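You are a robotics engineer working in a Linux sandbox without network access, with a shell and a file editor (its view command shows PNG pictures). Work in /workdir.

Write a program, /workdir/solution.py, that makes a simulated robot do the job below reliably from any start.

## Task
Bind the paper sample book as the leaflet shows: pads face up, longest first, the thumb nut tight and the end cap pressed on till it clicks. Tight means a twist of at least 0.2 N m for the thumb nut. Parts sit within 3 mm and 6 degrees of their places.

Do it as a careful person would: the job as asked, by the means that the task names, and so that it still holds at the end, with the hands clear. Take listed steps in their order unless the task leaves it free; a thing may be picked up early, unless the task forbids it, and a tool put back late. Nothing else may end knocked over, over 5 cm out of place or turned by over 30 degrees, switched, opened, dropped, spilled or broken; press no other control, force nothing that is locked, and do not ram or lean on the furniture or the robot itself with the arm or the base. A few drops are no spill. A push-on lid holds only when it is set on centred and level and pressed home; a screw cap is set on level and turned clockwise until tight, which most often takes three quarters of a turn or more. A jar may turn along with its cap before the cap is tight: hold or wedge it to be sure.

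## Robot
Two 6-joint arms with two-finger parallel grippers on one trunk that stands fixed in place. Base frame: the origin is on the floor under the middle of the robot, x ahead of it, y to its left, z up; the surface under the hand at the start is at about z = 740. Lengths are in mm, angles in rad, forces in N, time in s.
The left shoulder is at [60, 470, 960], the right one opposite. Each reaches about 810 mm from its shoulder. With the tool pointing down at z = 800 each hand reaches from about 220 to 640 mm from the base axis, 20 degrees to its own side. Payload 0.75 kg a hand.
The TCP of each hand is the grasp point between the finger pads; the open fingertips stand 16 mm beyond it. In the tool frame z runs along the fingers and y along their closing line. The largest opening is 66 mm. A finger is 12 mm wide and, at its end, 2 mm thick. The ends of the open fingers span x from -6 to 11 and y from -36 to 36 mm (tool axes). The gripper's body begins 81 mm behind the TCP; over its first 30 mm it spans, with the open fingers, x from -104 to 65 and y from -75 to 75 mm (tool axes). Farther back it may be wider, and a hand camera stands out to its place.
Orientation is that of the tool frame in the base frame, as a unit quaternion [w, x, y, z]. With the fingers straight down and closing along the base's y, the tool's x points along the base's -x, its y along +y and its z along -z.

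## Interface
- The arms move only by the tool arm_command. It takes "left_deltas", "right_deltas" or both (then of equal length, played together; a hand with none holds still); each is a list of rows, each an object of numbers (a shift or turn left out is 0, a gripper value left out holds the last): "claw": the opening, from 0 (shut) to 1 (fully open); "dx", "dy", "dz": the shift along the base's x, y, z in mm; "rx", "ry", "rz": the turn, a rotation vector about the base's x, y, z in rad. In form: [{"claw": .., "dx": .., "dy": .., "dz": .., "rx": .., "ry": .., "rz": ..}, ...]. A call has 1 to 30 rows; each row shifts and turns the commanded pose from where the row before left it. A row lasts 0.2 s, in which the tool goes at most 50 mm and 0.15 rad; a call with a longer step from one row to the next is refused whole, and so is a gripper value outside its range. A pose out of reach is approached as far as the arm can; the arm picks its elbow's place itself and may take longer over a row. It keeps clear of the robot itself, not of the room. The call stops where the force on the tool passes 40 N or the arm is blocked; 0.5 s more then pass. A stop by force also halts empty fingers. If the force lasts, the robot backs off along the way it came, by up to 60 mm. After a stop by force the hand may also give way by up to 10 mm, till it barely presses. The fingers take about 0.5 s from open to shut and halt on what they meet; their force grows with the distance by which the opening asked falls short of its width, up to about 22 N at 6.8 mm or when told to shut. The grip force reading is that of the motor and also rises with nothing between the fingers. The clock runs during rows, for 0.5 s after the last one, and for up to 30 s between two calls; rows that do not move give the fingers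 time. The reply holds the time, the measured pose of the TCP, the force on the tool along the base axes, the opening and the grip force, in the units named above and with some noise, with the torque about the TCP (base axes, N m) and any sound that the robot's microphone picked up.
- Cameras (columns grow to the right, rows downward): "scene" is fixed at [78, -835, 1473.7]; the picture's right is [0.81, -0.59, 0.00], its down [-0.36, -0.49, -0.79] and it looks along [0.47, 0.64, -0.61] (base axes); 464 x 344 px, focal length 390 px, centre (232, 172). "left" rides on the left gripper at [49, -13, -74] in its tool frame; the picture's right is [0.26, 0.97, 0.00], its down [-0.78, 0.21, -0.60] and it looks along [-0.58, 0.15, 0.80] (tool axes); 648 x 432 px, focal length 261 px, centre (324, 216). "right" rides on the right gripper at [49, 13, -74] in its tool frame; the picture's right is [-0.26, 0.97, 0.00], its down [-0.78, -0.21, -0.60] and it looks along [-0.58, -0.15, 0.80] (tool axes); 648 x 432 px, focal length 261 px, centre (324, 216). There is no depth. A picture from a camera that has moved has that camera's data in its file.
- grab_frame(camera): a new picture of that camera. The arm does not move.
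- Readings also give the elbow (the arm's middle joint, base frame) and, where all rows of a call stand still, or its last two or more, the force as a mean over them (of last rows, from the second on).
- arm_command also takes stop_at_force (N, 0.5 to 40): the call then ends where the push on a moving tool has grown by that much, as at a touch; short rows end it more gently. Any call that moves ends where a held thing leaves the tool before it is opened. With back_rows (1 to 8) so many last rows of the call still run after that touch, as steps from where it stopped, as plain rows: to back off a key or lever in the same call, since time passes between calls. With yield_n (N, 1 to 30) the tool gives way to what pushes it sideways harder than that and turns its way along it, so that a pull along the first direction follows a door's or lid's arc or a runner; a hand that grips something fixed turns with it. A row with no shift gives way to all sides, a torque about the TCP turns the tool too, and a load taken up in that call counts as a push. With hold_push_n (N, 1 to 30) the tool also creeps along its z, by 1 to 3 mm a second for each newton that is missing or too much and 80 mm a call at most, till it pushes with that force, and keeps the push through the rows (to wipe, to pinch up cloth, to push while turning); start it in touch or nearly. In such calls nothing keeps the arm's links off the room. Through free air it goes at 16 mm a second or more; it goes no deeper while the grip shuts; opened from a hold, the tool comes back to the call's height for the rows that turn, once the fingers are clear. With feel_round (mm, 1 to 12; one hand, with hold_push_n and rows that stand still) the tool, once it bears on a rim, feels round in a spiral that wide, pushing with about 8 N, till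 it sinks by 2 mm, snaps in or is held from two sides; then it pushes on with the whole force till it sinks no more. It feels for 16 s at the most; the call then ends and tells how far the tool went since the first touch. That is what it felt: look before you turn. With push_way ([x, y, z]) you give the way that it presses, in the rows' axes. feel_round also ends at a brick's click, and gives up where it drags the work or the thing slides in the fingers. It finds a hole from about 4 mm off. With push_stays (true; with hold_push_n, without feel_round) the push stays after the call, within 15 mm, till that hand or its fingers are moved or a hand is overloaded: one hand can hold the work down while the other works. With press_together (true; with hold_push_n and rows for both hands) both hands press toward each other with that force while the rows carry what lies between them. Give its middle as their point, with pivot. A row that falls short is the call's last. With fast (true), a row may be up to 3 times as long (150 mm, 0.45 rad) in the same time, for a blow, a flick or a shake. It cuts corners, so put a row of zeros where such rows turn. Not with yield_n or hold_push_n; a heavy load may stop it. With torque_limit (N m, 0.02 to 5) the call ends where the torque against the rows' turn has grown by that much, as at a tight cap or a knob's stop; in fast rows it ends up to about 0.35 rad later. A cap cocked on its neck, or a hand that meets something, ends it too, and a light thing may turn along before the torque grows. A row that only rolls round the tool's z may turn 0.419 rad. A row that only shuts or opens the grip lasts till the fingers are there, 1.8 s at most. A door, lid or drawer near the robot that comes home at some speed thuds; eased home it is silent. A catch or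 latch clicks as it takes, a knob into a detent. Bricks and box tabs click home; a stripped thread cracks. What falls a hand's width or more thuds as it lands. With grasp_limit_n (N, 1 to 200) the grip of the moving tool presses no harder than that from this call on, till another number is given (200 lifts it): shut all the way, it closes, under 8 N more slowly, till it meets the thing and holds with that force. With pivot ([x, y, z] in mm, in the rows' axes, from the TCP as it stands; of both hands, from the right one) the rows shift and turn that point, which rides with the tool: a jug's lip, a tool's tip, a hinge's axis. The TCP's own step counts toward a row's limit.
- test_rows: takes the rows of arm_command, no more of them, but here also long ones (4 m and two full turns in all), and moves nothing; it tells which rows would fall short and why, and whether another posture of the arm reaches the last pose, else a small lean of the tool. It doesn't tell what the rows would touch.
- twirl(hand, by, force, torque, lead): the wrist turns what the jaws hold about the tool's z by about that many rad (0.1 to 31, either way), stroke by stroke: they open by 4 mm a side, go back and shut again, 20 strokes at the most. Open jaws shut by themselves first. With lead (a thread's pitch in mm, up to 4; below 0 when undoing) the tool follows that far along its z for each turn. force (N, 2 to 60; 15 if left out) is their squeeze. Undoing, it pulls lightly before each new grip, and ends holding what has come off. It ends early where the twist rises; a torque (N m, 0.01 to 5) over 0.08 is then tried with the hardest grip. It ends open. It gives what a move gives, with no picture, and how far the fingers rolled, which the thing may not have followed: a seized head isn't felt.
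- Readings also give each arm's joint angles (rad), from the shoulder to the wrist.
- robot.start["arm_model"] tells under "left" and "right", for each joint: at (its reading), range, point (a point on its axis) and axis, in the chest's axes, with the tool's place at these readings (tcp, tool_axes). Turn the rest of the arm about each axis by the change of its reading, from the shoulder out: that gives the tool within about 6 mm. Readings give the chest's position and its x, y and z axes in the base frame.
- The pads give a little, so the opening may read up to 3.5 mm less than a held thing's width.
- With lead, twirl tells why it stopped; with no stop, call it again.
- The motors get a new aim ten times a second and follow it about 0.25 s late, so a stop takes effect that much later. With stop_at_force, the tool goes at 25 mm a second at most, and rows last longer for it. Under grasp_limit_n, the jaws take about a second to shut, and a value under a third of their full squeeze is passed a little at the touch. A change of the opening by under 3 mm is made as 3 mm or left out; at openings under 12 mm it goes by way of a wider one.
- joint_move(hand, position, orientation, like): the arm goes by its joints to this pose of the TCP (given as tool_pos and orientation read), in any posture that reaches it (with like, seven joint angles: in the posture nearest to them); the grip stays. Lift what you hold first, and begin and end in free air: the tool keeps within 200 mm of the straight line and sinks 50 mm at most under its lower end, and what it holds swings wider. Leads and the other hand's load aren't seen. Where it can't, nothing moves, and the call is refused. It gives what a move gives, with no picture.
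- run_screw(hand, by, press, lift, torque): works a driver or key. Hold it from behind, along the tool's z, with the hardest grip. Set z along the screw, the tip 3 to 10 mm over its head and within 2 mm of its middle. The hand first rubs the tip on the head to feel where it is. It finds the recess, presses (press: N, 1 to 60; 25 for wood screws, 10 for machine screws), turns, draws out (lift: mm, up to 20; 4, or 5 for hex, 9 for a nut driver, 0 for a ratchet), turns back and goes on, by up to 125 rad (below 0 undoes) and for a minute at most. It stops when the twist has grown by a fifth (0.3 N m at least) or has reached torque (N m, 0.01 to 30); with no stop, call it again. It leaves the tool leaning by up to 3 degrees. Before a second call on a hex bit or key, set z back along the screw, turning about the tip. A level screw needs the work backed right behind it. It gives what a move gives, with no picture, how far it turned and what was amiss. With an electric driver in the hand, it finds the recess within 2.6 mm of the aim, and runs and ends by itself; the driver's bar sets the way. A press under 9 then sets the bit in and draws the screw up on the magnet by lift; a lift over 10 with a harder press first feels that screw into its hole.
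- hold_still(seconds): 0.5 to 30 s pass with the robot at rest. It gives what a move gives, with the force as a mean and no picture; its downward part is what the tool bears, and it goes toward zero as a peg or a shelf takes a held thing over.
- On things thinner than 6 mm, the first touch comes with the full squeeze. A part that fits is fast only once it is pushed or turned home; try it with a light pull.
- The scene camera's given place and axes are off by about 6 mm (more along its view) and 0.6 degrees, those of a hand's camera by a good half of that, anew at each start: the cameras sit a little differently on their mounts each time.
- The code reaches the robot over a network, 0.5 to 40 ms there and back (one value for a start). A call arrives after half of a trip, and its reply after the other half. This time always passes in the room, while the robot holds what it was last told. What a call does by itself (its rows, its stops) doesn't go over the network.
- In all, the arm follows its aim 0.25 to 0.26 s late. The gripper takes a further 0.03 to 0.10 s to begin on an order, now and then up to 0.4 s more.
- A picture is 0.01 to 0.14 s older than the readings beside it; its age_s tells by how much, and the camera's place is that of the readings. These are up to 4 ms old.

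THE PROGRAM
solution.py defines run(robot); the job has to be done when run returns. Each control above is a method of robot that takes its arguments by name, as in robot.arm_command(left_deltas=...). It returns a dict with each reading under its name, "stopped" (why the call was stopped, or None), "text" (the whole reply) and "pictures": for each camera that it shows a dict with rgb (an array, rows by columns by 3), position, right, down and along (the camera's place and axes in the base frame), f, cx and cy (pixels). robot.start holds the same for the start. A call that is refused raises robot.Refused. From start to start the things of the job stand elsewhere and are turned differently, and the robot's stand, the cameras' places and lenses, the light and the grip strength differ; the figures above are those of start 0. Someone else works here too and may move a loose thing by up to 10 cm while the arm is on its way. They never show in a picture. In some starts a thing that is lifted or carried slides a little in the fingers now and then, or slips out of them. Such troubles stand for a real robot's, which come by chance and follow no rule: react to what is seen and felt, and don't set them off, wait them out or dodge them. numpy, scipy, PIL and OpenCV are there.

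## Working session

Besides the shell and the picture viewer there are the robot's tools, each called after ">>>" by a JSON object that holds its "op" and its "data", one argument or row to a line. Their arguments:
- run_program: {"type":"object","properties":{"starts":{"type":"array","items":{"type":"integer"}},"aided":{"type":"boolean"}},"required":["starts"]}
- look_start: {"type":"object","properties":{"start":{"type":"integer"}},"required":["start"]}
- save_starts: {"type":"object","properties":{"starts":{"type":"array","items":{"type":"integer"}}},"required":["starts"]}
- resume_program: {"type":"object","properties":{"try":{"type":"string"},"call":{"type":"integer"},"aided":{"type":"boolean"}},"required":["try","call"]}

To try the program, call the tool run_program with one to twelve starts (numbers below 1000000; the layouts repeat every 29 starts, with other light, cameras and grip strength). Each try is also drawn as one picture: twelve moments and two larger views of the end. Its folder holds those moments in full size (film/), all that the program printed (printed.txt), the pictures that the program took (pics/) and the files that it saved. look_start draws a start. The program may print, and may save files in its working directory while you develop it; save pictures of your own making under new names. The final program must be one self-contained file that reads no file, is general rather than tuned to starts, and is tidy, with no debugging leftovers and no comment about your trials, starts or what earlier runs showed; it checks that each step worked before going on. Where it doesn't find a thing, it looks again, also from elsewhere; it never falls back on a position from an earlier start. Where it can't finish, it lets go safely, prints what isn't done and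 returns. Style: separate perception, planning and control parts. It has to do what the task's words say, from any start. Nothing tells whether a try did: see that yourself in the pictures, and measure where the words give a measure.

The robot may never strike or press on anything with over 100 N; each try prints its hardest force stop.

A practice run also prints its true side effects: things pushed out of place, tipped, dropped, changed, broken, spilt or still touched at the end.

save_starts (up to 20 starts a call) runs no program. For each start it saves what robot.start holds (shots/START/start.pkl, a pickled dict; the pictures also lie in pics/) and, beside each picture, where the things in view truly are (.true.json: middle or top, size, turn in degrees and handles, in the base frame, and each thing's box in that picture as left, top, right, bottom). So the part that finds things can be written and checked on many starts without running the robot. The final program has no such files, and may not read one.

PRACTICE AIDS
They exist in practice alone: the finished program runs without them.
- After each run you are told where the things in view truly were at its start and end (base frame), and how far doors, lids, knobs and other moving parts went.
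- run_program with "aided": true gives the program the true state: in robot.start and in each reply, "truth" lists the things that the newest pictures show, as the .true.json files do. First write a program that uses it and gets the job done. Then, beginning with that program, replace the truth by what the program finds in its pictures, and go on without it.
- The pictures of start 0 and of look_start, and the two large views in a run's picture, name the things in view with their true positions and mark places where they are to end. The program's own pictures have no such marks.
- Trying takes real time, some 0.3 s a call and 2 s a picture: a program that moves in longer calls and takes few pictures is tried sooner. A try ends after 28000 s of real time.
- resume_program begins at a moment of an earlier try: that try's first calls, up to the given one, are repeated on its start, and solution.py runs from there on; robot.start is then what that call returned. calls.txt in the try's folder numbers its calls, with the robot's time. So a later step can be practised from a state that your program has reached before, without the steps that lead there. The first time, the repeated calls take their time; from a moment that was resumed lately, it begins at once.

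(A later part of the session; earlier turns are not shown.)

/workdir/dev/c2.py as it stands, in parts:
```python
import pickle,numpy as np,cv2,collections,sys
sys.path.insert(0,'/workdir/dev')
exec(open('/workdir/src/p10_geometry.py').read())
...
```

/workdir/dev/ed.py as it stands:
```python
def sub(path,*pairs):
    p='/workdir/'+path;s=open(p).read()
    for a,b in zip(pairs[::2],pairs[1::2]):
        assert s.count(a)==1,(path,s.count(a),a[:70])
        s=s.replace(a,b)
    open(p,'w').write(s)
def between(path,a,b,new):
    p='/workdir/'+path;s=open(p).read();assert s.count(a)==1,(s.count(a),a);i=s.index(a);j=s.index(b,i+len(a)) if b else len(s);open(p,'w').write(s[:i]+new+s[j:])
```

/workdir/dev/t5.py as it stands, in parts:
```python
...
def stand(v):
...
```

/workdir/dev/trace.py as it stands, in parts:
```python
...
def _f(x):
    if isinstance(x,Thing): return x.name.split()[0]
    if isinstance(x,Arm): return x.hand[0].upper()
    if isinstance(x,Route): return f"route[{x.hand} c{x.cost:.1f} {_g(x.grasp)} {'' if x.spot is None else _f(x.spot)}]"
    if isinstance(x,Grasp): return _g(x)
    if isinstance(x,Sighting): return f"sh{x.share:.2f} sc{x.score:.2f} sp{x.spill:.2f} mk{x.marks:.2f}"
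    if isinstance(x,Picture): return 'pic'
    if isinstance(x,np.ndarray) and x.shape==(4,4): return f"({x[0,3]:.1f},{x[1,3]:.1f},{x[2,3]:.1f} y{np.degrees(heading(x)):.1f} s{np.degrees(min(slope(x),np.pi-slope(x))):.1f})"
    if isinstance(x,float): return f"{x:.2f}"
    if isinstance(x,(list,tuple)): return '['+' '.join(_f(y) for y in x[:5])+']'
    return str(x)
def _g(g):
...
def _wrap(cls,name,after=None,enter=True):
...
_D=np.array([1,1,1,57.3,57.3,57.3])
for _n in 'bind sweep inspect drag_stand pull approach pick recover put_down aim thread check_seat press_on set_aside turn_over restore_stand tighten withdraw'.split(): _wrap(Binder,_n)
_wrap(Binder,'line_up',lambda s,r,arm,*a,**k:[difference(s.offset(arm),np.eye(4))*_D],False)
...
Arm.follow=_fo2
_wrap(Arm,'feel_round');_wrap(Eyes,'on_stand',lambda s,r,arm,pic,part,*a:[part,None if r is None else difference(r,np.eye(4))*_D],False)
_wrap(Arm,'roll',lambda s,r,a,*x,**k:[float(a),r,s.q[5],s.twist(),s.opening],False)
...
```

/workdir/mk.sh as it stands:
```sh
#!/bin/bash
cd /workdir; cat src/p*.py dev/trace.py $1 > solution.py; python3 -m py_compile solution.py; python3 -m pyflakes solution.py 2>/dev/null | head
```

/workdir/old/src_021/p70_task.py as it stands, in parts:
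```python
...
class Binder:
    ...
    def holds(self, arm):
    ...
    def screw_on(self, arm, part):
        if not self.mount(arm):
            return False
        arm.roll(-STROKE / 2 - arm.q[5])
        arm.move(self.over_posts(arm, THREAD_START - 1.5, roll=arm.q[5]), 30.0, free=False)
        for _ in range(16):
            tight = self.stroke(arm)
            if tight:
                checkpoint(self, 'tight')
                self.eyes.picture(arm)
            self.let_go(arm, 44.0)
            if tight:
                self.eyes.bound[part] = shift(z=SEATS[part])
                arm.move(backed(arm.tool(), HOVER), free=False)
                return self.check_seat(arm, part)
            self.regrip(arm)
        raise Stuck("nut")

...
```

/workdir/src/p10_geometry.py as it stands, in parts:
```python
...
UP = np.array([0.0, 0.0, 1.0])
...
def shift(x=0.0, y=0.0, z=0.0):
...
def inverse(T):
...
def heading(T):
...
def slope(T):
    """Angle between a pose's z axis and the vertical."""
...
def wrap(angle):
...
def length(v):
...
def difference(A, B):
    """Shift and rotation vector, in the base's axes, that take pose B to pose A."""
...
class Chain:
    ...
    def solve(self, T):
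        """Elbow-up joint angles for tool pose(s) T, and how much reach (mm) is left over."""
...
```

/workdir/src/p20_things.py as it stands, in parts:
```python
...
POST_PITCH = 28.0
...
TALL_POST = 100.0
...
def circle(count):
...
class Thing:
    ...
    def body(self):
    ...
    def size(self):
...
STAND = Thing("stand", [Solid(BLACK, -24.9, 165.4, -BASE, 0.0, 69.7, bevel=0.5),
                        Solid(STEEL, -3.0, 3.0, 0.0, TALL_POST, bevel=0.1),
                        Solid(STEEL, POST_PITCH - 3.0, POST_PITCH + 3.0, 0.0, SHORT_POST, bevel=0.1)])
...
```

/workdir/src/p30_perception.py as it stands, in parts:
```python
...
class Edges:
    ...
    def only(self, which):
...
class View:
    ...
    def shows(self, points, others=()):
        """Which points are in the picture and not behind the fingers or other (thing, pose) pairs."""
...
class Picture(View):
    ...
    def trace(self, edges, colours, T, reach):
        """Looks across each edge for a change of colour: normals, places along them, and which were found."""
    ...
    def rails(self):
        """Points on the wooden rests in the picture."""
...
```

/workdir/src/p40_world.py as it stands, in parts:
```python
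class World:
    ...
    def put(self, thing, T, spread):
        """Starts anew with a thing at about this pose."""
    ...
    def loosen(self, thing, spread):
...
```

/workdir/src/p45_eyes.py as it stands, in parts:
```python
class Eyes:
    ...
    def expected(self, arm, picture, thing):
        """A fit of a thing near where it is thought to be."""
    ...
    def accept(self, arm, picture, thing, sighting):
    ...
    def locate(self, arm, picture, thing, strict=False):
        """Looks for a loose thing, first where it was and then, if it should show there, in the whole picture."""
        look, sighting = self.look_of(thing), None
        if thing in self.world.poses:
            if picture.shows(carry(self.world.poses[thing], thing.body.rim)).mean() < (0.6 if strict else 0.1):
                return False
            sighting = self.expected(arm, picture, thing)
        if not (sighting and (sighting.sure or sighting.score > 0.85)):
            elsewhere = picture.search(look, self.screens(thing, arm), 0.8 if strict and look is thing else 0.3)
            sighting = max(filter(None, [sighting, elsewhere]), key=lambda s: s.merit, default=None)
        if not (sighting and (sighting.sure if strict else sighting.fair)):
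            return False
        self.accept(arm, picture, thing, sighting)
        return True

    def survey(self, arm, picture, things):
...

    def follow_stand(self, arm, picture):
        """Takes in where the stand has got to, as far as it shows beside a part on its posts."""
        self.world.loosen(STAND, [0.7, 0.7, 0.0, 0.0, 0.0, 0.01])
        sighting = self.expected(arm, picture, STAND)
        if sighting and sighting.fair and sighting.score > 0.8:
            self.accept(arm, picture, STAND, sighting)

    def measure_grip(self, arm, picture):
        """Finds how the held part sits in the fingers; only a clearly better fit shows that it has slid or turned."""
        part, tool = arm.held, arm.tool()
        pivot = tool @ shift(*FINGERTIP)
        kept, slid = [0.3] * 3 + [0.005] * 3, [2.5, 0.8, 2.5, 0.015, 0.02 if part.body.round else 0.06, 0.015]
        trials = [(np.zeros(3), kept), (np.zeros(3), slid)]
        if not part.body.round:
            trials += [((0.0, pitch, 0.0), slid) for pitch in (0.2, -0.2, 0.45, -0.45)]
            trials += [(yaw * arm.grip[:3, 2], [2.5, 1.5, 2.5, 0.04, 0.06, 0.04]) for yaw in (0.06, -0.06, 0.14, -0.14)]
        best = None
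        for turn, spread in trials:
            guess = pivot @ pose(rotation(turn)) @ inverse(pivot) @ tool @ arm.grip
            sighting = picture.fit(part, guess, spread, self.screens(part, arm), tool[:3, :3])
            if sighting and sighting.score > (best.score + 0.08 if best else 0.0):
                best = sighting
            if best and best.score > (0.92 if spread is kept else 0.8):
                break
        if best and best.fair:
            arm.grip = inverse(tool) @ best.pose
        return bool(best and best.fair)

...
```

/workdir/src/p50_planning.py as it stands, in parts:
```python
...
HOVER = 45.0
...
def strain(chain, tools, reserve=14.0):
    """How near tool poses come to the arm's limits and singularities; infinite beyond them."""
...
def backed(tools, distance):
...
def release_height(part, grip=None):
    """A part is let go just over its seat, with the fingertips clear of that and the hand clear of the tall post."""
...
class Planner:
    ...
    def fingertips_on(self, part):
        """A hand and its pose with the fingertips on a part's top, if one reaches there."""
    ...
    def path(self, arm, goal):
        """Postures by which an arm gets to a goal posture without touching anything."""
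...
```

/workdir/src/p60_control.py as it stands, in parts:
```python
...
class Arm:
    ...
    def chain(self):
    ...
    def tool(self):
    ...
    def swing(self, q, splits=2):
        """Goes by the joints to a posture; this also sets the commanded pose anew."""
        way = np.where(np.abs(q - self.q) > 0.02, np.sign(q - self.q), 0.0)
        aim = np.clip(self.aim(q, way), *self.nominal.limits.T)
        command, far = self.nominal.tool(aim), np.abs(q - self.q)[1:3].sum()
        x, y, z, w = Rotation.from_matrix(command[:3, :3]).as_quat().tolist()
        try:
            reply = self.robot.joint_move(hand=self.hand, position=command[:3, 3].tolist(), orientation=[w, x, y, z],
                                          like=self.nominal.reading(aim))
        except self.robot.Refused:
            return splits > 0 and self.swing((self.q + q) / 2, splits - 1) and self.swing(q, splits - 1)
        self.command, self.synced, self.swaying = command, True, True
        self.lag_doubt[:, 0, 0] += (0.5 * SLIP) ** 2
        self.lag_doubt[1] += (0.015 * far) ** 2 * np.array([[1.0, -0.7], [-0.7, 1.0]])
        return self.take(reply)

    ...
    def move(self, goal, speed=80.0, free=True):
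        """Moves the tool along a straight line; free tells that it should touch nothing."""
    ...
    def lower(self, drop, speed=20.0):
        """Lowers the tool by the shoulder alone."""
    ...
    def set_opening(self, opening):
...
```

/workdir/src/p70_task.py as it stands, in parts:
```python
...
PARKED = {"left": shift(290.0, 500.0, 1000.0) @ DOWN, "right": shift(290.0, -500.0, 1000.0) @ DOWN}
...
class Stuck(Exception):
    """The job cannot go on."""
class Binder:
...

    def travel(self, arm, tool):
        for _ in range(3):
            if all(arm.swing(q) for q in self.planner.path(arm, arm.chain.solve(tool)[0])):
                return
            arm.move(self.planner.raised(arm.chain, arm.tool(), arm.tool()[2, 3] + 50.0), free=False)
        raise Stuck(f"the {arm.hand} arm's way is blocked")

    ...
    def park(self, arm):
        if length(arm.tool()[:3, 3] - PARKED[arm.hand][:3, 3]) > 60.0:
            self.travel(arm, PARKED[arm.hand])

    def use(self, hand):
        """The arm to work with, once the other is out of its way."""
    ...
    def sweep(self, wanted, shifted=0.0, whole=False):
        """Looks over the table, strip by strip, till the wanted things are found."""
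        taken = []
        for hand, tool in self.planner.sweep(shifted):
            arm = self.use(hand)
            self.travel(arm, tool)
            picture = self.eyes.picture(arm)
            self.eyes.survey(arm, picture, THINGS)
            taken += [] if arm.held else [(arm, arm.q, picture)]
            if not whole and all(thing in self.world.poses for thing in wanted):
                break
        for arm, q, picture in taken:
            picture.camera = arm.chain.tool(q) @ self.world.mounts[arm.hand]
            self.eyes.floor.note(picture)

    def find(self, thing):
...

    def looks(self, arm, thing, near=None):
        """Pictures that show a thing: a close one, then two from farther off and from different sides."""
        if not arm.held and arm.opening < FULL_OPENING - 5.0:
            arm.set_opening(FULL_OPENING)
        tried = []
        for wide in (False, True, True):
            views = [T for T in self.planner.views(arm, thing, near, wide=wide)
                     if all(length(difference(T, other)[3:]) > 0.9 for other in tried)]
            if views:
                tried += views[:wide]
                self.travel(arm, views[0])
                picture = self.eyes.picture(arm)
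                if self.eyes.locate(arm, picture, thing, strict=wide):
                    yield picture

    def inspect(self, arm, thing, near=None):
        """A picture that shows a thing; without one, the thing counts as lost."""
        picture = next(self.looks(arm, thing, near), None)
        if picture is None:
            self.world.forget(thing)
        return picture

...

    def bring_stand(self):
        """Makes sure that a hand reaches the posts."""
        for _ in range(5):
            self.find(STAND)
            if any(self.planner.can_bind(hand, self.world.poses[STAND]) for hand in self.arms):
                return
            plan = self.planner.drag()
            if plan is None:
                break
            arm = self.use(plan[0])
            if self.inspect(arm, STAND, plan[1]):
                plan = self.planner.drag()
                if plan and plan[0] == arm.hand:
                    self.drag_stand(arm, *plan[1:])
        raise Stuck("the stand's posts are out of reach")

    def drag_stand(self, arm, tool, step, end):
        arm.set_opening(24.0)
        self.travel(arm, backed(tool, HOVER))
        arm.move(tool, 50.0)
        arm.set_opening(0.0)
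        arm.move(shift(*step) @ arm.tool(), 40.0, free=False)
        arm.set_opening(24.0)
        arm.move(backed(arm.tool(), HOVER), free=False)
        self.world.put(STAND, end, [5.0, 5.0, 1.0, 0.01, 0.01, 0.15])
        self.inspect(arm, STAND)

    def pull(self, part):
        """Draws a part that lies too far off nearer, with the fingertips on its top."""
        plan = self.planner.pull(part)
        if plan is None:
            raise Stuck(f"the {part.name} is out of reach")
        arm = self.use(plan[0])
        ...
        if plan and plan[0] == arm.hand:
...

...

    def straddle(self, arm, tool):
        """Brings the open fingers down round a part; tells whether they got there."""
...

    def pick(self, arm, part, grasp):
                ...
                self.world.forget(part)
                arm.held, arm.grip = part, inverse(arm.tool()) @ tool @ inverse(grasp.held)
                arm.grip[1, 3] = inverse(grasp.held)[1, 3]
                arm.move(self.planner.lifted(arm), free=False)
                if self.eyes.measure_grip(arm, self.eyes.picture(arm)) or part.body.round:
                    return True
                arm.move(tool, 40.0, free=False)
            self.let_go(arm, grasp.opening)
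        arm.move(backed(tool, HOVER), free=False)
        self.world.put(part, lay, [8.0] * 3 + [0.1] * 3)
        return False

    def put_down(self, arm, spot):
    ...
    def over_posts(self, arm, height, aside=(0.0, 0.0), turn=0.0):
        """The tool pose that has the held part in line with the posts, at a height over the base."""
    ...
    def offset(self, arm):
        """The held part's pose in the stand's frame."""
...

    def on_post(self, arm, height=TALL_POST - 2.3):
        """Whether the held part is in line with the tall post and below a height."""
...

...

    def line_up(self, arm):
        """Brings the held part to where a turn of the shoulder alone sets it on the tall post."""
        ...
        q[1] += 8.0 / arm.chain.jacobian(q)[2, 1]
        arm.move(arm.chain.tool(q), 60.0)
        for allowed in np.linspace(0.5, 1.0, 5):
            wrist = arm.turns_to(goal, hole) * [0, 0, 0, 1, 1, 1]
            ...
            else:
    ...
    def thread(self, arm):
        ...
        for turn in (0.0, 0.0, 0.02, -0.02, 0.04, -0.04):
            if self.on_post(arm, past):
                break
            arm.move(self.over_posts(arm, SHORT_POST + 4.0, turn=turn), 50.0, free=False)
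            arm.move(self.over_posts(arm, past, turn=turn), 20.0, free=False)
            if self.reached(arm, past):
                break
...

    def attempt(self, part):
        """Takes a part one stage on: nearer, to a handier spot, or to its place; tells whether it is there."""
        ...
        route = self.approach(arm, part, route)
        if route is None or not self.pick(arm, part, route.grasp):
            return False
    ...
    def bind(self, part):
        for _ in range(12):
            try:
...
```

```bash
cd /workdir/dev && python3 - <<'E'
from ed import *
T='src/p70_task.py'
sub('src/p60_control.py','''        way = np.where(np.abs(q - self.q) > 0.02, np.sign(q - self.q), 0.0)
''','''        way = np.where(np.abs(q - self.q) > 0.02, np.sign(q - self.q), 0.0)
        way[1] = -1.0 * way.any()  # the shoulder may end on either side of its friction: rather too high than too low
''')
sub(T,'''    def travel(self, arm, tool):
        for _ in range(3):
            if all(arm.swing(q) for q in self.planner.path(arm, arm.chain.solve(tool)[0])):
                return
''','''    def travel(self, arm, tool, slack=8.0):
        for _ in range(3):
            if all(arm.swing(q) for q in self.planner.path(arm, arm.chain.solve(tool)[0])):
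                if length(difference(arm.tool(), tool)[:3]) > slack:
                    arm.move(tool, 120.0, free=False)
                return
''',
'self.travel(arm, PARKED[arm.hand])','self.travel(arm, PARKED[arm.hand], 50.0)',
'''            arm = self.use(hand)
            self.travel(arm, tool)
''','''            arm = self.use(hand)
            self.travel(arm, tool, 50.0)
''',
'''        arm.move(shift(*step) @ arm.tool(), 40.0, free=False)
        arm.set_opening(24.0)
''','''        self.haul(arm, shift(*step) @ arm.tool())
        arm.set_opening(24.0)
''',
'''    def bring_stand(self):''','''    def haul(self, arm, goal):
        """Moves against a drag, which makes the soft arm trail."""
        trail = arm.move(goal, 40.0, free=False)[:2]
        if 3.0 < length(trail) < 25.0:
            arm.move(shift(*-trail) @ goal, 40.0, free=False)

    def bring_stand(self):''')
between(T,'    def pull(self, part):','    def straddle(','''    def look_round(self, arm, part, near):
        """A picture of a part, in which its neighbours and the rests about it are found too."""
        picture = self.inspect(arm, part, near)
        if picture:
            self.eyes.survey(arm, picture, [thing for thing in self.world.poses if thing is not part])
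            self.eyes.rails = picture.rails()
        return picture

    def pull(self, part, waiting):
        """Slides a part to where it can be taken, with the fingertips on its top."""
        touch = self.planner.fingertips_on(part)
        if touch is None:
            raise Stuck(f"the {part.name} is out of reach")
        arm = self.use(touch[0])
        if not self.look_round(arm, part, touch[1]) or self.planner.route(part, list(self.arms), not waiting):
            return
        plan = self.planner.pull(part, waiting)
        if plan is None:
            raise Stuck(f"the {part.name} can be neither taken nor slid")
        if plan.blocker:
            self.attempt(plan.blocker, (*waiting, part))
        elif plan.hand == arm.hand:
            arm.set_opening(20.0)
            self.travel(arm, shift(z=25.0) @ plan.tool)
            arm.move(shift(z=8.0) @ plan.tool, 50.0)
            high = arm.move(shift(z=-2.5) @ plan.tool, 30.0, free=False)[2]
            arm.lower(high + 1.0)
            self.haul(arm, shift(*plan.step - 3.5 * UP) @ plan.tool)
            arm.move(shift(z=30.0) @ arm.tool(), free=False)
            self.world.put(part, shift(*plan.step) @ self.world.poses[part], [8.0, 8.0, 1.0, 0.01, 0.01, 0.1])
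            self.planner.setbacks.pop(part, None)
            self.inspect(arm, part)

    def approach(self, arm, part, route, to_posts):
        """Goes over a part and looks at it and its neighbours from there; gives the route that then holds."""
        if not self.look_round(arm, part, self.world.poses[part] @ route.grasp.tool):
            return None
        for _ in range(3):
            route = self.planner.route(part, [arm.hand], to_posts, route.grasp)
            if route is None:
                break
            hover = backed(self.world.poses[part] @ route.grasp.tool, HOVER)
            gap = difference(hover, arm.tool())
            if length(gap[:3]) < 25.0 and length(gap[3:]) < 0.2:
                break
            self.travel(arm, hover)
            if not self.eyes.locate(arm, self.eyes.picture(arm), part):
                break
        return route

''')
sub(T,'''                arm.held, arm.grip = part, inverse(arm.tool()) @ tool @ inverse(grasp.held)
                arm.grip[1, 3] = inverse(grasp.held)[1, 3]
''','''                arm.held, arm.grip = part, inverse(arm.tool()) @ lay
                arm.grip[1, 3] = inverse(grasp.tool)[1, 3]
''',
'''or part.body.round:
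                    return True
''','''or part.body.round:
                    self.planner.setbacks.pop(part, None)
                    return True
''',
'''        self.world.put(part, lay, [8.0] * 3 + [0.1] * 3)
''','''        self.world.put(part, lay, [8.0] * 3 + [0.1] * 3)
        self.planner.setbacks.setdefault(part, []).append(grasp)
''')
between(T,'    def on_post(','    def line_up(','''    def on_post(self, arm, height=TALL_POST - 2.3, hole=0):
        """Whether the tall post passes through the held part, and one of its holes is below a height."""
        T = self.offset(arm)
        return (length(T[:2, 3]) < min(9.0, 0.45 * arm.held.size[1]) and slope(T) < 0.2
                and T[2, 3] + hole * POST_PITCH * T[2, 0] < height)

    def reached(self, arm, height, hole=0):
        """Looks whether the held part has got down the posts to a height, and where that has left the stand."""
        picture = self.eyes.picture(arm)
        self.eyes.measure_grip(arm, picture)
        self.eyes.follow_stand(arm, picture, self.offset(arm)[:2, 3] * self.on_post(arm))
        return self.on_post(arm, height + 2.2, hole)

    def aim(self, arm):
        """Sees the stand and the held part in one picture, from just beside the posts; tells whether it can go on."""
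        for attempt in range(4):
            tools = np.array([self.over_posts(arm, TALL_POST + high, far * way[:2])
                              for high in (22.0, 36.0) for far in (14.0, 28.0, 45.0) for way in circle(8)])
            views = self.planner.views(arm, STAND, self.over_posts(arm, TALL_POST), tools)
            if not views:
                break
            self.travel(arm, views[attempt % len(views)], 5.0)
            picture = self.eyes.picture(arm)
            self.eyes.measure_grip(arm, picture)
            if self.eyes.confirm(arm, picture, STAND):
                ends = [self.over_posts(arm, z) for z in (TALL_POST + 8.0, release_height(arm.held, arm.grip))]
                return np.isfinite(strain(arm.chain, np.array(ends), 8.0)).all() and slope(arm.grip @ arm.tool()) < 9.0
            self.inspect(arm, STAND, close=False)
            self.find(STAND)
            self.use(arm.hand)
        return False

''')
sub(T," and slope(arm.grip @ arm.tool()) < 9.0","",
'''        arm.move(arm.chain.tool(q), 60.0)
''','''        low = TALL_POST + 8.0 - self.offset(arm)[2, 3]
        if low > 0.0:
            arm.move(shift(z=low + 4.0) @ arm.tool(), free=False)
        arm.move(arm.chain.tool(q), 60.0)
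''',
'''            if self.on_post(arm, past):
                break
''','''            if self.on_post(arm, past, 1):
                break
''','if self.reached(arm, past):','if self.reached(arm, past, 1):',
'''    def looks(self, arm, thing, near=None):
''','''    def looks(self, arm, thing, near=None, close=True):
''','for wide in (False, True, True):','for wide in (False, True, True)[not close:]:',
'''    def inspect(self, arm, thing, near=None):''','''    def inspect(self, arm, thing, near=None, close=True):''',
'self.looks(arm, thing, near), None)','self.looks(arm, thing, near, close), None)')
between(T,'    def attempt(','        if route is None or not','''    def attempt(self, part, waiting=()):
        """Takes a part one stage on: nearer, to a handier spot, or to its place; tells whether it is there.

        Where other parts are waiting for it to be out of their way, it goes to a free spot only.
        """
        self.bring_stand()
        self.find(part)
        route = self.planner.route(part, list(self.arms), not waiting)
        if route is None:
            self.pull(part, waiting)
            return False
        arm = self.use(route.hand)
        route = self.approach(arm, part, route, not waiting)
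''')
sub(T,'for _ in range(12):','for _ in range(16):')
E_='src/p45_eyes.py'
between(E_,'    def follow_stand(','    def measure_grip(','''    def confirm(self, arm, picture, thing, score=0.55):
        """Takes in a thing where it shows about where it was; tells whether it does."""
        sighting = self.expected(arm, picture, thing)
        seen = bool(sighting and sighting.fair and sighting.score > score)
        if seen:
            self.accept(arm, picture, thing, sighting)
        return seen

    def follow_stand(self, arm, picture, pushed=(0.0, 0.0)):
        """Takes in where the stand has got to, which a part on its post may have pushed, as far as it shows."""
        far = length(pushed)
        if far > 1.5:
            self.world.poses[STAND] = self.world.poses[STAND] @ shift(*pushed)
        self.world.loosen(STAND, [0.7, 0.7, 0.0, 0.0, 0.0, 0.01 + far / 100.0])
        self.confirm(arm, picture, STAND, 0.8)

''')
sub(E_,'''            sighting = max(filter(None, [sighting, elsewhere])''','''            if elsewhere and thing is STAND and thing in self.world.poses:
                turned = abs(wrap(heading(elsewhere.pose) - heading(self.world.poses[thing])))
                elsewhere = elsewhere if turned < np.pi / 2 else None  # else its ends are mixed up
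            sighting = max(filter(None, [sighting, elsewhere])''')
E
grep -n "\.held\b" ../src/*.py | grep grasp; sed -i "s/'bind sweep inspect drag_stand pull/'bind sweep inspect drag_stand haul pull/" trace.py; python3 - <<'E'
import sys;sys.path.insert(0,'/workdir/dev')
from ed import *
sub('dev/trace.py',"    if isinstance(x,Grasp): return _g(x)\n","    if isinstance(x,Grasp): return _g(x)\n    if isinstance(x,Pull): return f'pull[{x.hand} {_f(x.tool)} {x.step} {_f(x.blocker)}]'\n",
"_wrap(Arm,'feel_round');","_wrap(Planner,'pull',None,False);_wrap(Arm,'feel_round');")
E
cd ..; ./mk.sh
```

```text
(no output)
```

```bash
cd /workdir/runs && for r in 021_start1 021_start2 021_start4 023_start0 023_start6 023_start17; do awk '/> aim/{f=1} f&&/observe . stand/{print $0; f=0}' $r/notes.txt | sed -E 's/.*sh([0-9.]+) sc([0-9.]+).*/\1:\2/' | tr '\n' ' '; echo; done; rm -rf 00[2-9]_*/pics 01*/pics 020*/pics; du -sh .
```

```text
0.44:1.00 0.48:1.00 0.46:1.00 0.45:1.00 0.38:1.00 0.46:1.00 0.46:1.00 0.46:1.00 0.42:1.00 0.29:1.00 0.28:1.00 0.47:0.95 0.15:1.00 0.14:1.00 
0.32:1.00 0.40:1.00 0.44:1.00 0.42:1.00 0.39:1.00 0.39:1.00 0.34:0.94 0.38:0.97 0.37:1.00 0.32:1.00 0.36:1.00 0.47:1.00 0.55:1.00 
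0.43:0.86 0.44:1.00 0.43:1.00 0.43:1.00 0.43:1.00 0.43:1.00 0.43:1.00 0.41:1.00 0.40:1.00 0.39:1.00 0.43:1.00 0.23:1.00 0.22:1.00 0.23:1.00 0.22:1.00 
0.27:0.95 0.28:1.00 0.42:0.99 0.26:0.96 0.27:1.00 0.29:1.00 0.25:1.00 0.25:1.00 
0.36:1.00 0.37:1.00 0.36:1.00 0.38:1.00 0.37:1.00 0.37:1.00 0.31:1.00 0.38:1.00 0.37:1.00 0.46:1.00 0.44:1.00 
0.43:1.00 0.36:1.00 0.34:1.00 0.43:1.00 0.34:1.00 0.42:1.00 0.45:1.00 0.42:1.00 0.37:1.00 0.43:1.00 
2.3G	.
```

```bash
cd /workdir && sed -i 's/def confirm(self, arm, picture, thing, score=0.55):/def confirm(self, arm, picture, thing):/; s/sighting.fair and sighting.score > score)/sighting.fair and sighting.score > 0.78)/; s/self.confirm(arm, picture, STAND, 0.8)/self.confirm(arm, picture, STAND)/' src/p45_eyes.py && ./mk.sh
```

```text
(no output)
```

>>> {"op": "run_program", "data": {
  "starts": [6,12,18,27,0,3],
  "aided": true
}}

```text
start 6: the program ran to its end; ended at 1140 s after 925 calls; force stops 2, the hardest at 40 N; side effects: none; picture: runs/025_start6/film.png
truly, at the start (base frame, mm): sample book stand middle [562.0, 43.0, 797.0], turned 1.0 degrees; white sample pad middle [595.0, 197.0, 755.0], turned -85.0 degrees; pink sample pad middle [609.0, -182.0, 755.0], turned -80.0 degrees; yellow sample pad middle [444.0, -223.0, 755.0], turned -74.0 degrees; blue sample pad middle [680.0, 201.0, 755.0], turned -90.0 degrees; green sample pad middle [510.0, 193.0, 755.0], turned -85.0 degrees; orange sample pad middle [526.0, -203.0, 755.0], turned -80.0 degrees; purple sample pad middle [483.0, 398.0, 755.0], turned -102.0 degrees; cream sample pad middle [515.0, -444.0, 755.0], turned -73.0 degrees; red sample pad middle [647.0, 356.0, 755.0], turned -101.0 degrees; cover board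 middle [565.0, 377.0, 754.0], turned -101.0 degrees; clamp plate middle [634.0, -442.0, 750.0], turned -163.0 degrees; thumb nut middle [456.0, -44.0, 747.0], turned -64.0 degrees; end cap middle [395.0, 8.0, 748.0], turned -32.0 degrees; slat rest middle [526.0, -203.0, 746.0], turned -76.0 degrees
truly, at the end (base frame, mm): sample book stand middle [511.0, 80.0, 797.0], turned -19.0 degrees; white sample pad middle [511.0, 81.0, 757.0], turned -19.0 degrees; pink sample pad middle [505.0, 82.0, 764.0], turned -19.0 degrees; yellow sample pad middle [500.0, 85.0, 771.0], turned -19.0 degrees; blue sample pad middle [496.0, 86.0, 778.0], turned -19.0 degrees; green sample pad middle [491.0, 88.0, 785.0], turned -19.0 degrees; orange sample pad middle [485.0, 90.0, 792.0], turned -19.0 degrees; purple sample pad middle [480.0, 92.0, 799.0], turned -19.0 degrees; cream sample pad middle [475.0, 93.0, 806.0], turned -19.0 degrees; red sample pad middle [469.0, 95.0, 813.0], turned -19.0 degrees; cover board middle [464.0, 96.0, 819.0], turned -20.0 degrees; clamp plate middle [458.0, 99.0, 825.0], turned 160.0 degrees; thumb nut middle [445.0, 103.0, 835.0], turned 112.0 degrees; end cap middle [445.0, 103.0, 853.0], turned -51.0 degrees; slat rest middle [573.0, 376.0, 746.0], turned -105.0 degrees; slat rest middle [595.0, -416.0, 746.0], turned -71.0 degrees
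The book is bound.
cpu 59

start 12: the program ran to its end; ended at 958 s after 754 calls; force stops 1, the hardest at 40 N; side effects: none; picture: runs/025_start12/film.png
truly, at the start (base frame, mm): sample book stand middle [393.0, -106.0, 797.0], turned 147.0 degrees; white sample pad middle [460.0, 87.0, 755.0], turned -77.0 degrees; pink sample pad middle [619.0, -344.0, 755.0], turned -111.0 degrees; yellow sample pad middle [457.0, -294.0, 755.0], turned -105.0 degrees; blue sample pad middle [544.0, 102.0, 755.0], turned -82.0 degrees; green sample pad middle [377.0, 73.0, 755.0], turned -77.0 degrees; orange sample pad middle [538.0, -319.0, 755.0], turned -111.0 degrees; purple sample pad middle [500.0, 268.0, 755.0], turned -62.0 degrees; cream sample pad middle [598.0, -549.0, 755.0], turned -76.0 degrees; red sample pad middle [654.0, 342.0, 755.0], turned -61.0 degrees; cover board middle [577.0, 305.0, 754.0], turned -61.0 degrees; clamp plate middle [779.0, -485.0, 753.0], turned -9.0 degrees; thumb nut middle [675.0, -130.0, 747.0], turned -30.0 degrees; end cap middle [350.0, -446.0, 748.0], turned 140.0 degrees; slat rest middle [460.0, 87.0, 746.0], turned -80.0 degrees; slat rest middle [538.0, -319.0, 746.0], turned -107.0 degrees
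truly, at the end (base frame, mm): sample book stand middle [390.0, -113.0, 797.0], turned 142.0 degrees; white sample pad middle [390.0, -113.0, 757.0], turned 142.0 degrees; pink sample pad middle [395.0, -117.0, 764.0], turned 141.0 degrees; yellow sample pad middle [399.0, -121.0, 771.0], turned 141.0 degrees; blue sample pad middle [403.0, -124.0, 778.0], turned 141.0 degrees; green sample pad middle [408.0, -128.0, 785.0], turned 141.0 degrees; orange sample pad middle [412.0, -131.0, 792.0], turned 141.0 degrees; purple sample pad middle [415.0, -135.0, 799.0], turned 142.0 degrees; cream sample pad middle [420.0, -137.0, 806.0], turned 142.0 degrees; red sample pad middle [424.0, -141.0, 813.0], turned 142.0 degrees; cover board middle [428.0, -143.0, 819.0], turned 141.0 degrees; clamp plate middle [434.0, -149.0, 825.0], turned 142.0 degrees; slat rest middle [583.0, -506.0, 746.0], turned -51.0 degrees; slat rest middle [538.0, -319.0, 746.0], turned -107.0 degrees; green quoin middle [555.0, 740.0, 750.0], turned -95.0 degrees
The book is bound.
cpu 50

start 18: the program ran to its end; ended at 929 s after 753 calls; force stops 0; side effects: none; picture: runs/025_start18/film.png
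truly, at the start (base frame, mm): sample book stand middle [497.0, -19.0, 797.0], turned -84.0 degrees; white sample pad middle [574.0, 196.0, 755.0], turned -92.0 degrees; pink sample pad middle [670.0, -244.0, 755.0], turned -87.0 degrees; yellow sample pad middle [501.0, -264.0, 755.0], turned -81.0 degrees; blue sample pad middle [659.0, 189.0, 755.0], turned -97.0 degrees; green sample pad middle [490.0, 203.0, 755.0], turned -92.0 degrees; orange sample pad middle [585.0, -254.0, 755.0], turned -87.0 degrees; purple sample pad middle [478.0, 401.0, 755.0], turned -86.0 degrees; cream sample pad middle [455.0, -437.0, 755.0], turned -95.0 degrees; red sample pad middle [648.0, 406.0, 755.0], turned -85.0 degrees; cover board middle [563.0, 403.0, 754.0], turned -85.0 degrees; clamp plate middle [658.0, -400.0, 750.0], turned -137.0 degrees; thumb nut middle [295.0, -62.0, 747.0], turned 73.0 degrees; end cap middle [579.0, -71.0, 748.0], turned 113.0 degrees; slat rest middle [585.0, -254.0, 746.0], turned -83.0 degrees; slat rest middle [574.0, 196.0, 746.0], turned -95.0 degrees
truly, at the end (base frame, mm): sample book stand middle [468.0, 39.0, 797.0], turned -75.0 degrees; white sample pad middle [469.0, 40.0, 757.0], turned -75.0 degrees; pink sample pad middle [466.0, 44.0, 764.0], turned -75.0 degrees; yellow sample pad middle [466.0, 50.0, 771.0], turned -75.0 degrees; blue sample pad middle [465.0, 55.0, 778.0], turned -75.0 degrees; green sample pad middle [464.0, 60.0, 785.0], turned -75.0 degrees; orange sample pad middle [462.0, 67.0, 792.0], turned -75.0 degrees; purple sample pad middle [460.0, 72.0, 799.0], turned -75.0 degrees; cream sample pad middle [459.0, 77.0, 806.0], turned -75.0 degrees; red sample pad middle [457.0, 82.0, 813.0],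 turned -75.0 degrees; cover board middle [457.0, 86.0, 819.0], turned -75.0 degrees; clamp plate middle [454.0, 93.0, 825.0], turned 105.0 degrees; thumb nut middle [451.0, 107.0, 835.0], turned -22.0 degrees; end cap middle [451.0, 107.0, 853.0], turned 160.0 degrees; slat rest middle [540.0, -442.0, 746.0], turned -93.0 degrees; slat rest middle [563.0, 403.0, 746.0], turned -88.0 degrees
The book is bound.
cpu 45

start 27: the program ran to its end; ended at 507 s after 427 calls; force stops 0; side effects: none; picture: runs/025_start27/film.png
truly, at the start (base frame, mm): sample book stand middle [552.0, -150.0, 797.0], turned 75.0 degrees; white sample pad middle [577.0, 76.0, 755.0], turned -63.0 degrees; pink sample pad middle [610.0, -368.0, 755.0], turned -96.0 degrees; yellow sample pad middle [440.0, -362.0, 755.0], turned -90.0 degrees; blue sample pad middle [655.0, 110.0, 755.0], turned -68.0 degrees; green sample pad middle [499.0, 42.0, 755.0], turned -63.0 degrees; orange sample pad middle [525.0, -365.0, 755.0], turned -96.0 degrees; purple sample pad middle [516.0, 243.0, 755.0], turned -69.0 degrees; cream sample pad middle [401.0, -571.0, 755.0], turned -92.0 degrees; red sample pad middle [676.0, 300.0, 755.0], turned -68.0 degrees; cover board middle [596.0, 272.0, 754.0], turned -68.0 degrees; clamp plate middle [551.0, -586.0, 753.0], turned -159.0 degrees; thumb nut middle [408.0, -119.0, 747.0], turned 39.0 degrees; end cap middle [441.0, -247.0, 748.0], turned -26.0 degrees; slat rest middle [525.0, -365.0, 746.0], turned -92.0 degrees; slat rest middle [577.0, 76.0, 746.0], turned -66.0 degrees
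truly, at the end (base frame, mm): sample book stand middle [552.0, -151.0, 797.0], turned 75.0 degrees; white sample pad middle [551.0, -151.0, 757.0], turned 75.0 degrees; pink sample pad middle [551.0, -155.0, 764.0], turned 75.0 degrees; blue sample pad middle [547.0, -166.0, 778.0], turned 75.0 degrees; green sample pad middle [546.0, -172.0, 785.0], turned 75.0 degrees; orange sample pad middle [544.0, -178.0, 792.0], turned 75.0 degrees; purple sample pad middle [543.0, -182.0, 799.0], turned 75.0 degrees; cream sample pad middle [542.0, -187.0, 806.0], turned 75.0 degrees; red sample pad middle [676.0, 300.0, 755.0], turned -68.0 degrees; cover board middle [596.0, 272.0, 754.0], turned -68.0 degrees; clamp plate middle [545.0, -574.0, 743.0], turned 176.0 degrees; thumb nut middle [408.0, -119.0, 747.0], turned 39.0 degrees; end cap middle [441.0, -247.0, 748.0], turned -26.0 degrees; slat rest middle [485.0, -571.0, 746.0], turned -90.0 degrees; slat rest middle [525.0, -365.0, 746.0], turned -92.0 degrees; green quoin middle [554.0, 740.0, 750.0], turned -95.0 degrees
Stopped, because the red pad would not go on. Not done: red pad, cover board, clamp plate, thumb nut, end cap.
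cpu 37

start 0: the program ran to its end; ended at 1093 s after 889 calls; force stops 0; side effects: none; picture: runs/025_start0/film.png
truly, at the start (base frame, mm): sample book stand middle [445.0, -105.0, 797.0], turned 80.0 degrees; white sample pad middle [470.0, 132.0, 755.0], turned -74.0 degrees; pink sample pad middle [675.0, -292.0, 755.0], turned -92.0 degrees; yellow sample pad middle [506.0, -299.0, 755.0], turned -86.0 degrees; blue sample pad middle [553.0, 151.0, 755.0], turned -79.0 degrees; green sample pad middle [387.0, 113.0, 755.0], turned -74.0 degrees; orange sample pad middle [590.0, -295.0, 755.0], turned -92.0 degrees; purple sample pad middle [582.0, 341.0, 755.0], turned -96.0 degrees; cream sample pad middle [457.0, -491.0, 755.0], turned -93.0 degrees; red sample pad middle [751.0, 317.0, 755.0], turned -95.0 degrees; cover board middle [666.0, 329.0, 754.0], turned -95.0 degrees; clamp plate middle [548.0, -567.0, 743.0], turned -32.0 degrees; thumb nut middle [603.0, -182.0, 747.0], turned 75.0 degrees; end cap middle [425.0, -283.0, 748.0], turned -155.0 degrees; slat rest middle [470.0, 132.0, 746.0], turned -77.0 degrees
truly, at the end (base frame, mm): sample book stand middle [440.0, -108.0, 797.0], turned 75.0 degrees; white sample pad middle [439.0, -108.0, 757.0], turned 75.0 degrees; pink sample pad middle [438.0, -114.0, 764.0], turned 75.0 degrees; yellow sample pad middle [436.0, -120.0, 771.0], turned 75.0 degrees; blue sample pad middle [435.0, -125.0, 778.0], turned 75.0 degrees; green sample pad middle [435.0, -130.0, 785.0], turned 75.0 degrees; orange sample pad middle [432.0, -136.0, 792.0], turned 75.0 degrees; purple sample pad middle [430.0, -141.0, 799.0], turned 75.0 degrees; cream sample pad middle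 [430.0, -146.0, 806.0], turned 75.0 degrees; red sample pad middle [428.0, -151.0, 813.0], turned 75.0 degrees; slat rest middle [542.0, -493.0, 746.0], turned -91.0 degrees; slat rest middle [590.0, -295.0, 746.0], turned -88.0 degrees
The book is bound.
cpu 69

start 3: the program ran to its end; ended at 446 s after 409 calls; force stops 0; side effects: none; picture: runs/025_start3/film.png
truly, at the start (base frame, mm): sample book stand middle [565.0, -16.0, 797.0], turned -178.0 degrees; white sample pad middle [471.0, 169.0, 755.0], turned -69.0 degrees; pink sample pad middle [657.0, -236.0, 755.0], turned -107.0 degrees; yellow sample pad middle [492.0, -199.0, 755.0], turned -101.0 degrees; blue sample pad middle [552.0, 195.0, 755.0], turned -74.0 degrees; green sample pad middle [390.0, 142.0, 755.0], turned -69.0 degrees; orange sample pad middle [574.0, -217.0, 755.0], turned -107.0 degrees; purple sample pad middle [420.0, 453.0, 755.0], turned -117.0 degrees; cream sample pad middle [553.0, -411.0, 755.0], turned -85.0 degrees; red sample pad middle [569.0, 371.0, 755.0], turned -116.0 degrees; cover board middle [494.0, 412.0, 754.0], turned -116.0 degrees; clamp plate middle [334.0, -486.0, 743.0], turned 75.0 degrees; thumb nut middle [328.0, 5.0, 747.0], turned 41.0 degrees; end cap middle [576.0, 49.0, 748.0], turned -115.0 degrees; slat rest middle [574.0, -217.0, 746.0], turned -103.0 degrees; slat rest middle [471.0, 169.0, 746.0], turned -72.0 degrees
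truly, at the end (base frame, mm): sample book stand middle [353.0, -67.0, 797.0], turned -178.0 degrees; white sample pad middle [475.0, 146.0, 755.0], turned -71.0 degrees; pink sample pad middle [657.0, -236.0, 755.0], turned -107.0 degrees; yellow sample pad middle [492.0, -199.0, 755.0], turned -101.0 degrees; blue sample pad middle [553.0, 194.0, 755.0], turned -74.0 degrees; green sample pad middle [391.0, 141.0, 755.0], turned -69.0 degrees; orange sample pad middle [574.0, -217.0, 755.0], turned -107.0 degrees; purple sample pad middle [420.0, 453.0, 755.0], turned -117.0 degrees; cream sample pad middle [553.0, -411.0, 755.0], turned -85.0 degrees; red sample pad middle [569.0, 371.0, 755.0], turned -116.0 degrees; cover board middle [494.0, 412.0, 754.0], turned -116.0 degrees; clamp plate middle [334.0, -486.0, 743.0], turned 75.0 degrees; thumb nut middle [328.0, 5.0, 747.0], turned 41.0 degrees; end cap middle [576.0, 49.0, 748.0], turned -115.0 degrees; slat rest middle [494.0, 412.0, 746.0], turned -119.0 degrees
Stopped, because the white pad would not go on. Not done: white pad, pink pad, yellow pad, blue pad, green pad, orange pad, purple pad, cream pad, red pad, cover board, clamp plate, thumb nut, end cap.
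cpu 48
```

```bash
cd /workdir/dev && python3 sm.py 025
```

```text
025_start0 1090.8 OK The book is bound. | cpu 69
     pin#92:pull; pin#112:T orange[ 330. -358.  756.  -30.    1.]->[ 330. -360.  746.  -30.    1.]; pin#114:pull; blu#225:slid0mm4deg; red#391:pull; red#396:pull; red#406:T cover[667. 329. 754. -95.   0.]->[624. 335. 754. -92.   0.]; red#412:pull; red#432:T cover[327. -50. 752. -90.   0.]->[327. -50. 744. -90.   0.]; red#434:pull; red#472:pick3; cov#508:joint_move stopped (right hand): the held thing left the tool; the commanded pose is now; cov#508:recover; cov#537:sweep; cov#575:slid0mm7deg; cov#581:sweep; cov#604:sweep; cov#648:aimF; cov#648:set_aside; cov#659:pick3; thu#726:gripF; thu#745:gripF; thu#748:gripF; thu#751:miss95; thu#751:feel_round; thu#753:gripF; end#882:miss95; end#882:feel_round
025_start3 444.1 BAD white[-129.2 -208.6   -2.5]y107.0t0.0 pink[-292.2  179.5   -9.5]y71.0t0.0 yellow[-123.1  136.8  -16.5]y77.0t0.0 ... ecause the white pad would not go on. Not done: white pad, pink pad, yellow pad, blue pad, green pad, orange pad, purple pad, cream pad, red pad, cover board, clamp plate, thumb nut, end cap. | cpu 48
     whi#51:drag_stand; whi#70:sweep; whi#116:sweep; whi#123:drag_stand; whi#128:T stand[ 565.  -17.  797. -178.    0.]->[ 377.  -56.  797. -176.    0.]; whi#129:T stand[ 377.  -56.  797. -176.    0.]->[ 358.  -65.  797. -177.    0.]; whi#142:drag_stand; whi#157:pull; whi#174:pull; whi#189:pull; whi#205:pull; whi#220:pull; whi#235:pull; whi#251:pull; whi#267:pull; whi#283:pull; whi#298:pull; whi#314:pull; whi#329:pull; whi#345:pull; whi#360:pull; whi#375:pull; whi#391:pull
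025_start6 1137.8 OK The book is bound. | cpu 59
     whi#51:drag_stand; whi#56:T stand[561.  43. 797.   1.   0.]->[528.  73. 797. -11.   0.]; pin#93:pull; pin#151:miss68; blu#209:pull; blu#225:pull; blu#240:pull; blu#255:pull; blu#271:pull; blu#286:pull; blu#301:pull; blu#316:pull; blu#334:pull; blu#349:pull; blu#365:pull; blu#380:pull; blu#402:pull; blu#443:miss68; ora#527:miss68; red#615:pull; red#643:T cover[ 565.  377.  754. -101.    0.]->[ 573.  376.  754. -102.    0.]; red#653:miss95; red#653:feel_round; thu#795:gripF; thu#799:gripF; thu#799:miss95; thu#799:feel_round; thu#801:gripF
025_start12 956.6 OK The book is bound. | cpu 50
     whi#80: stopped in row 1 (right hand): the force on the tool passed its limit at 40 ; whi#86:pick3; gre#264:miss68; cre#379:miss68; cov#485:miss68; cla#502:pull; cla#524:pull; cla#582:miss68; cla#585:miss68; cla#588:miss68; thu#610:gripF
025_start18 927.4 OK The book is bound. | cpu 45
     whi#50:drag_stand; whi#57:T stand[497. -19. 797. -84.   0.]->[481.  22. 797. -81.   0.]; whi#58:T stand[481.  22. 797. -81.   0.]->[471.  36. 797. -77.   0.]; whi#88:sweep; whi#105:miss68; pin#114:pull; blu#239:pull; gre#313:miss68; gre#316:miss68; red#478:miss95; red#478:feel_round
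025_start27 504.6 BAD red[511.9  -3.  -58.5]y-143.0t0.0 cover[469.2  67.  -65.5]y-143.0t0.0 clamp[-354.2 -102.7  -82. ]y-79.0t0.0 ... Stopped, because the red pad would not go on. Not done: red pad, cover board, clamp plate, thumb nut, end cap. | cpu 37
     whi#91:miss95; whi#91:feel_round; pin#125:miss68; cre#344:T clamp[ 550. -584.  752. -163.   26.]->[ 545. -574.  743.  176.    0.]; red#368:pull; red#375:pull; red#382:pull; red#390:pull; red#398:pull; red#405:pull; red#413:pull; red#421:pull
```

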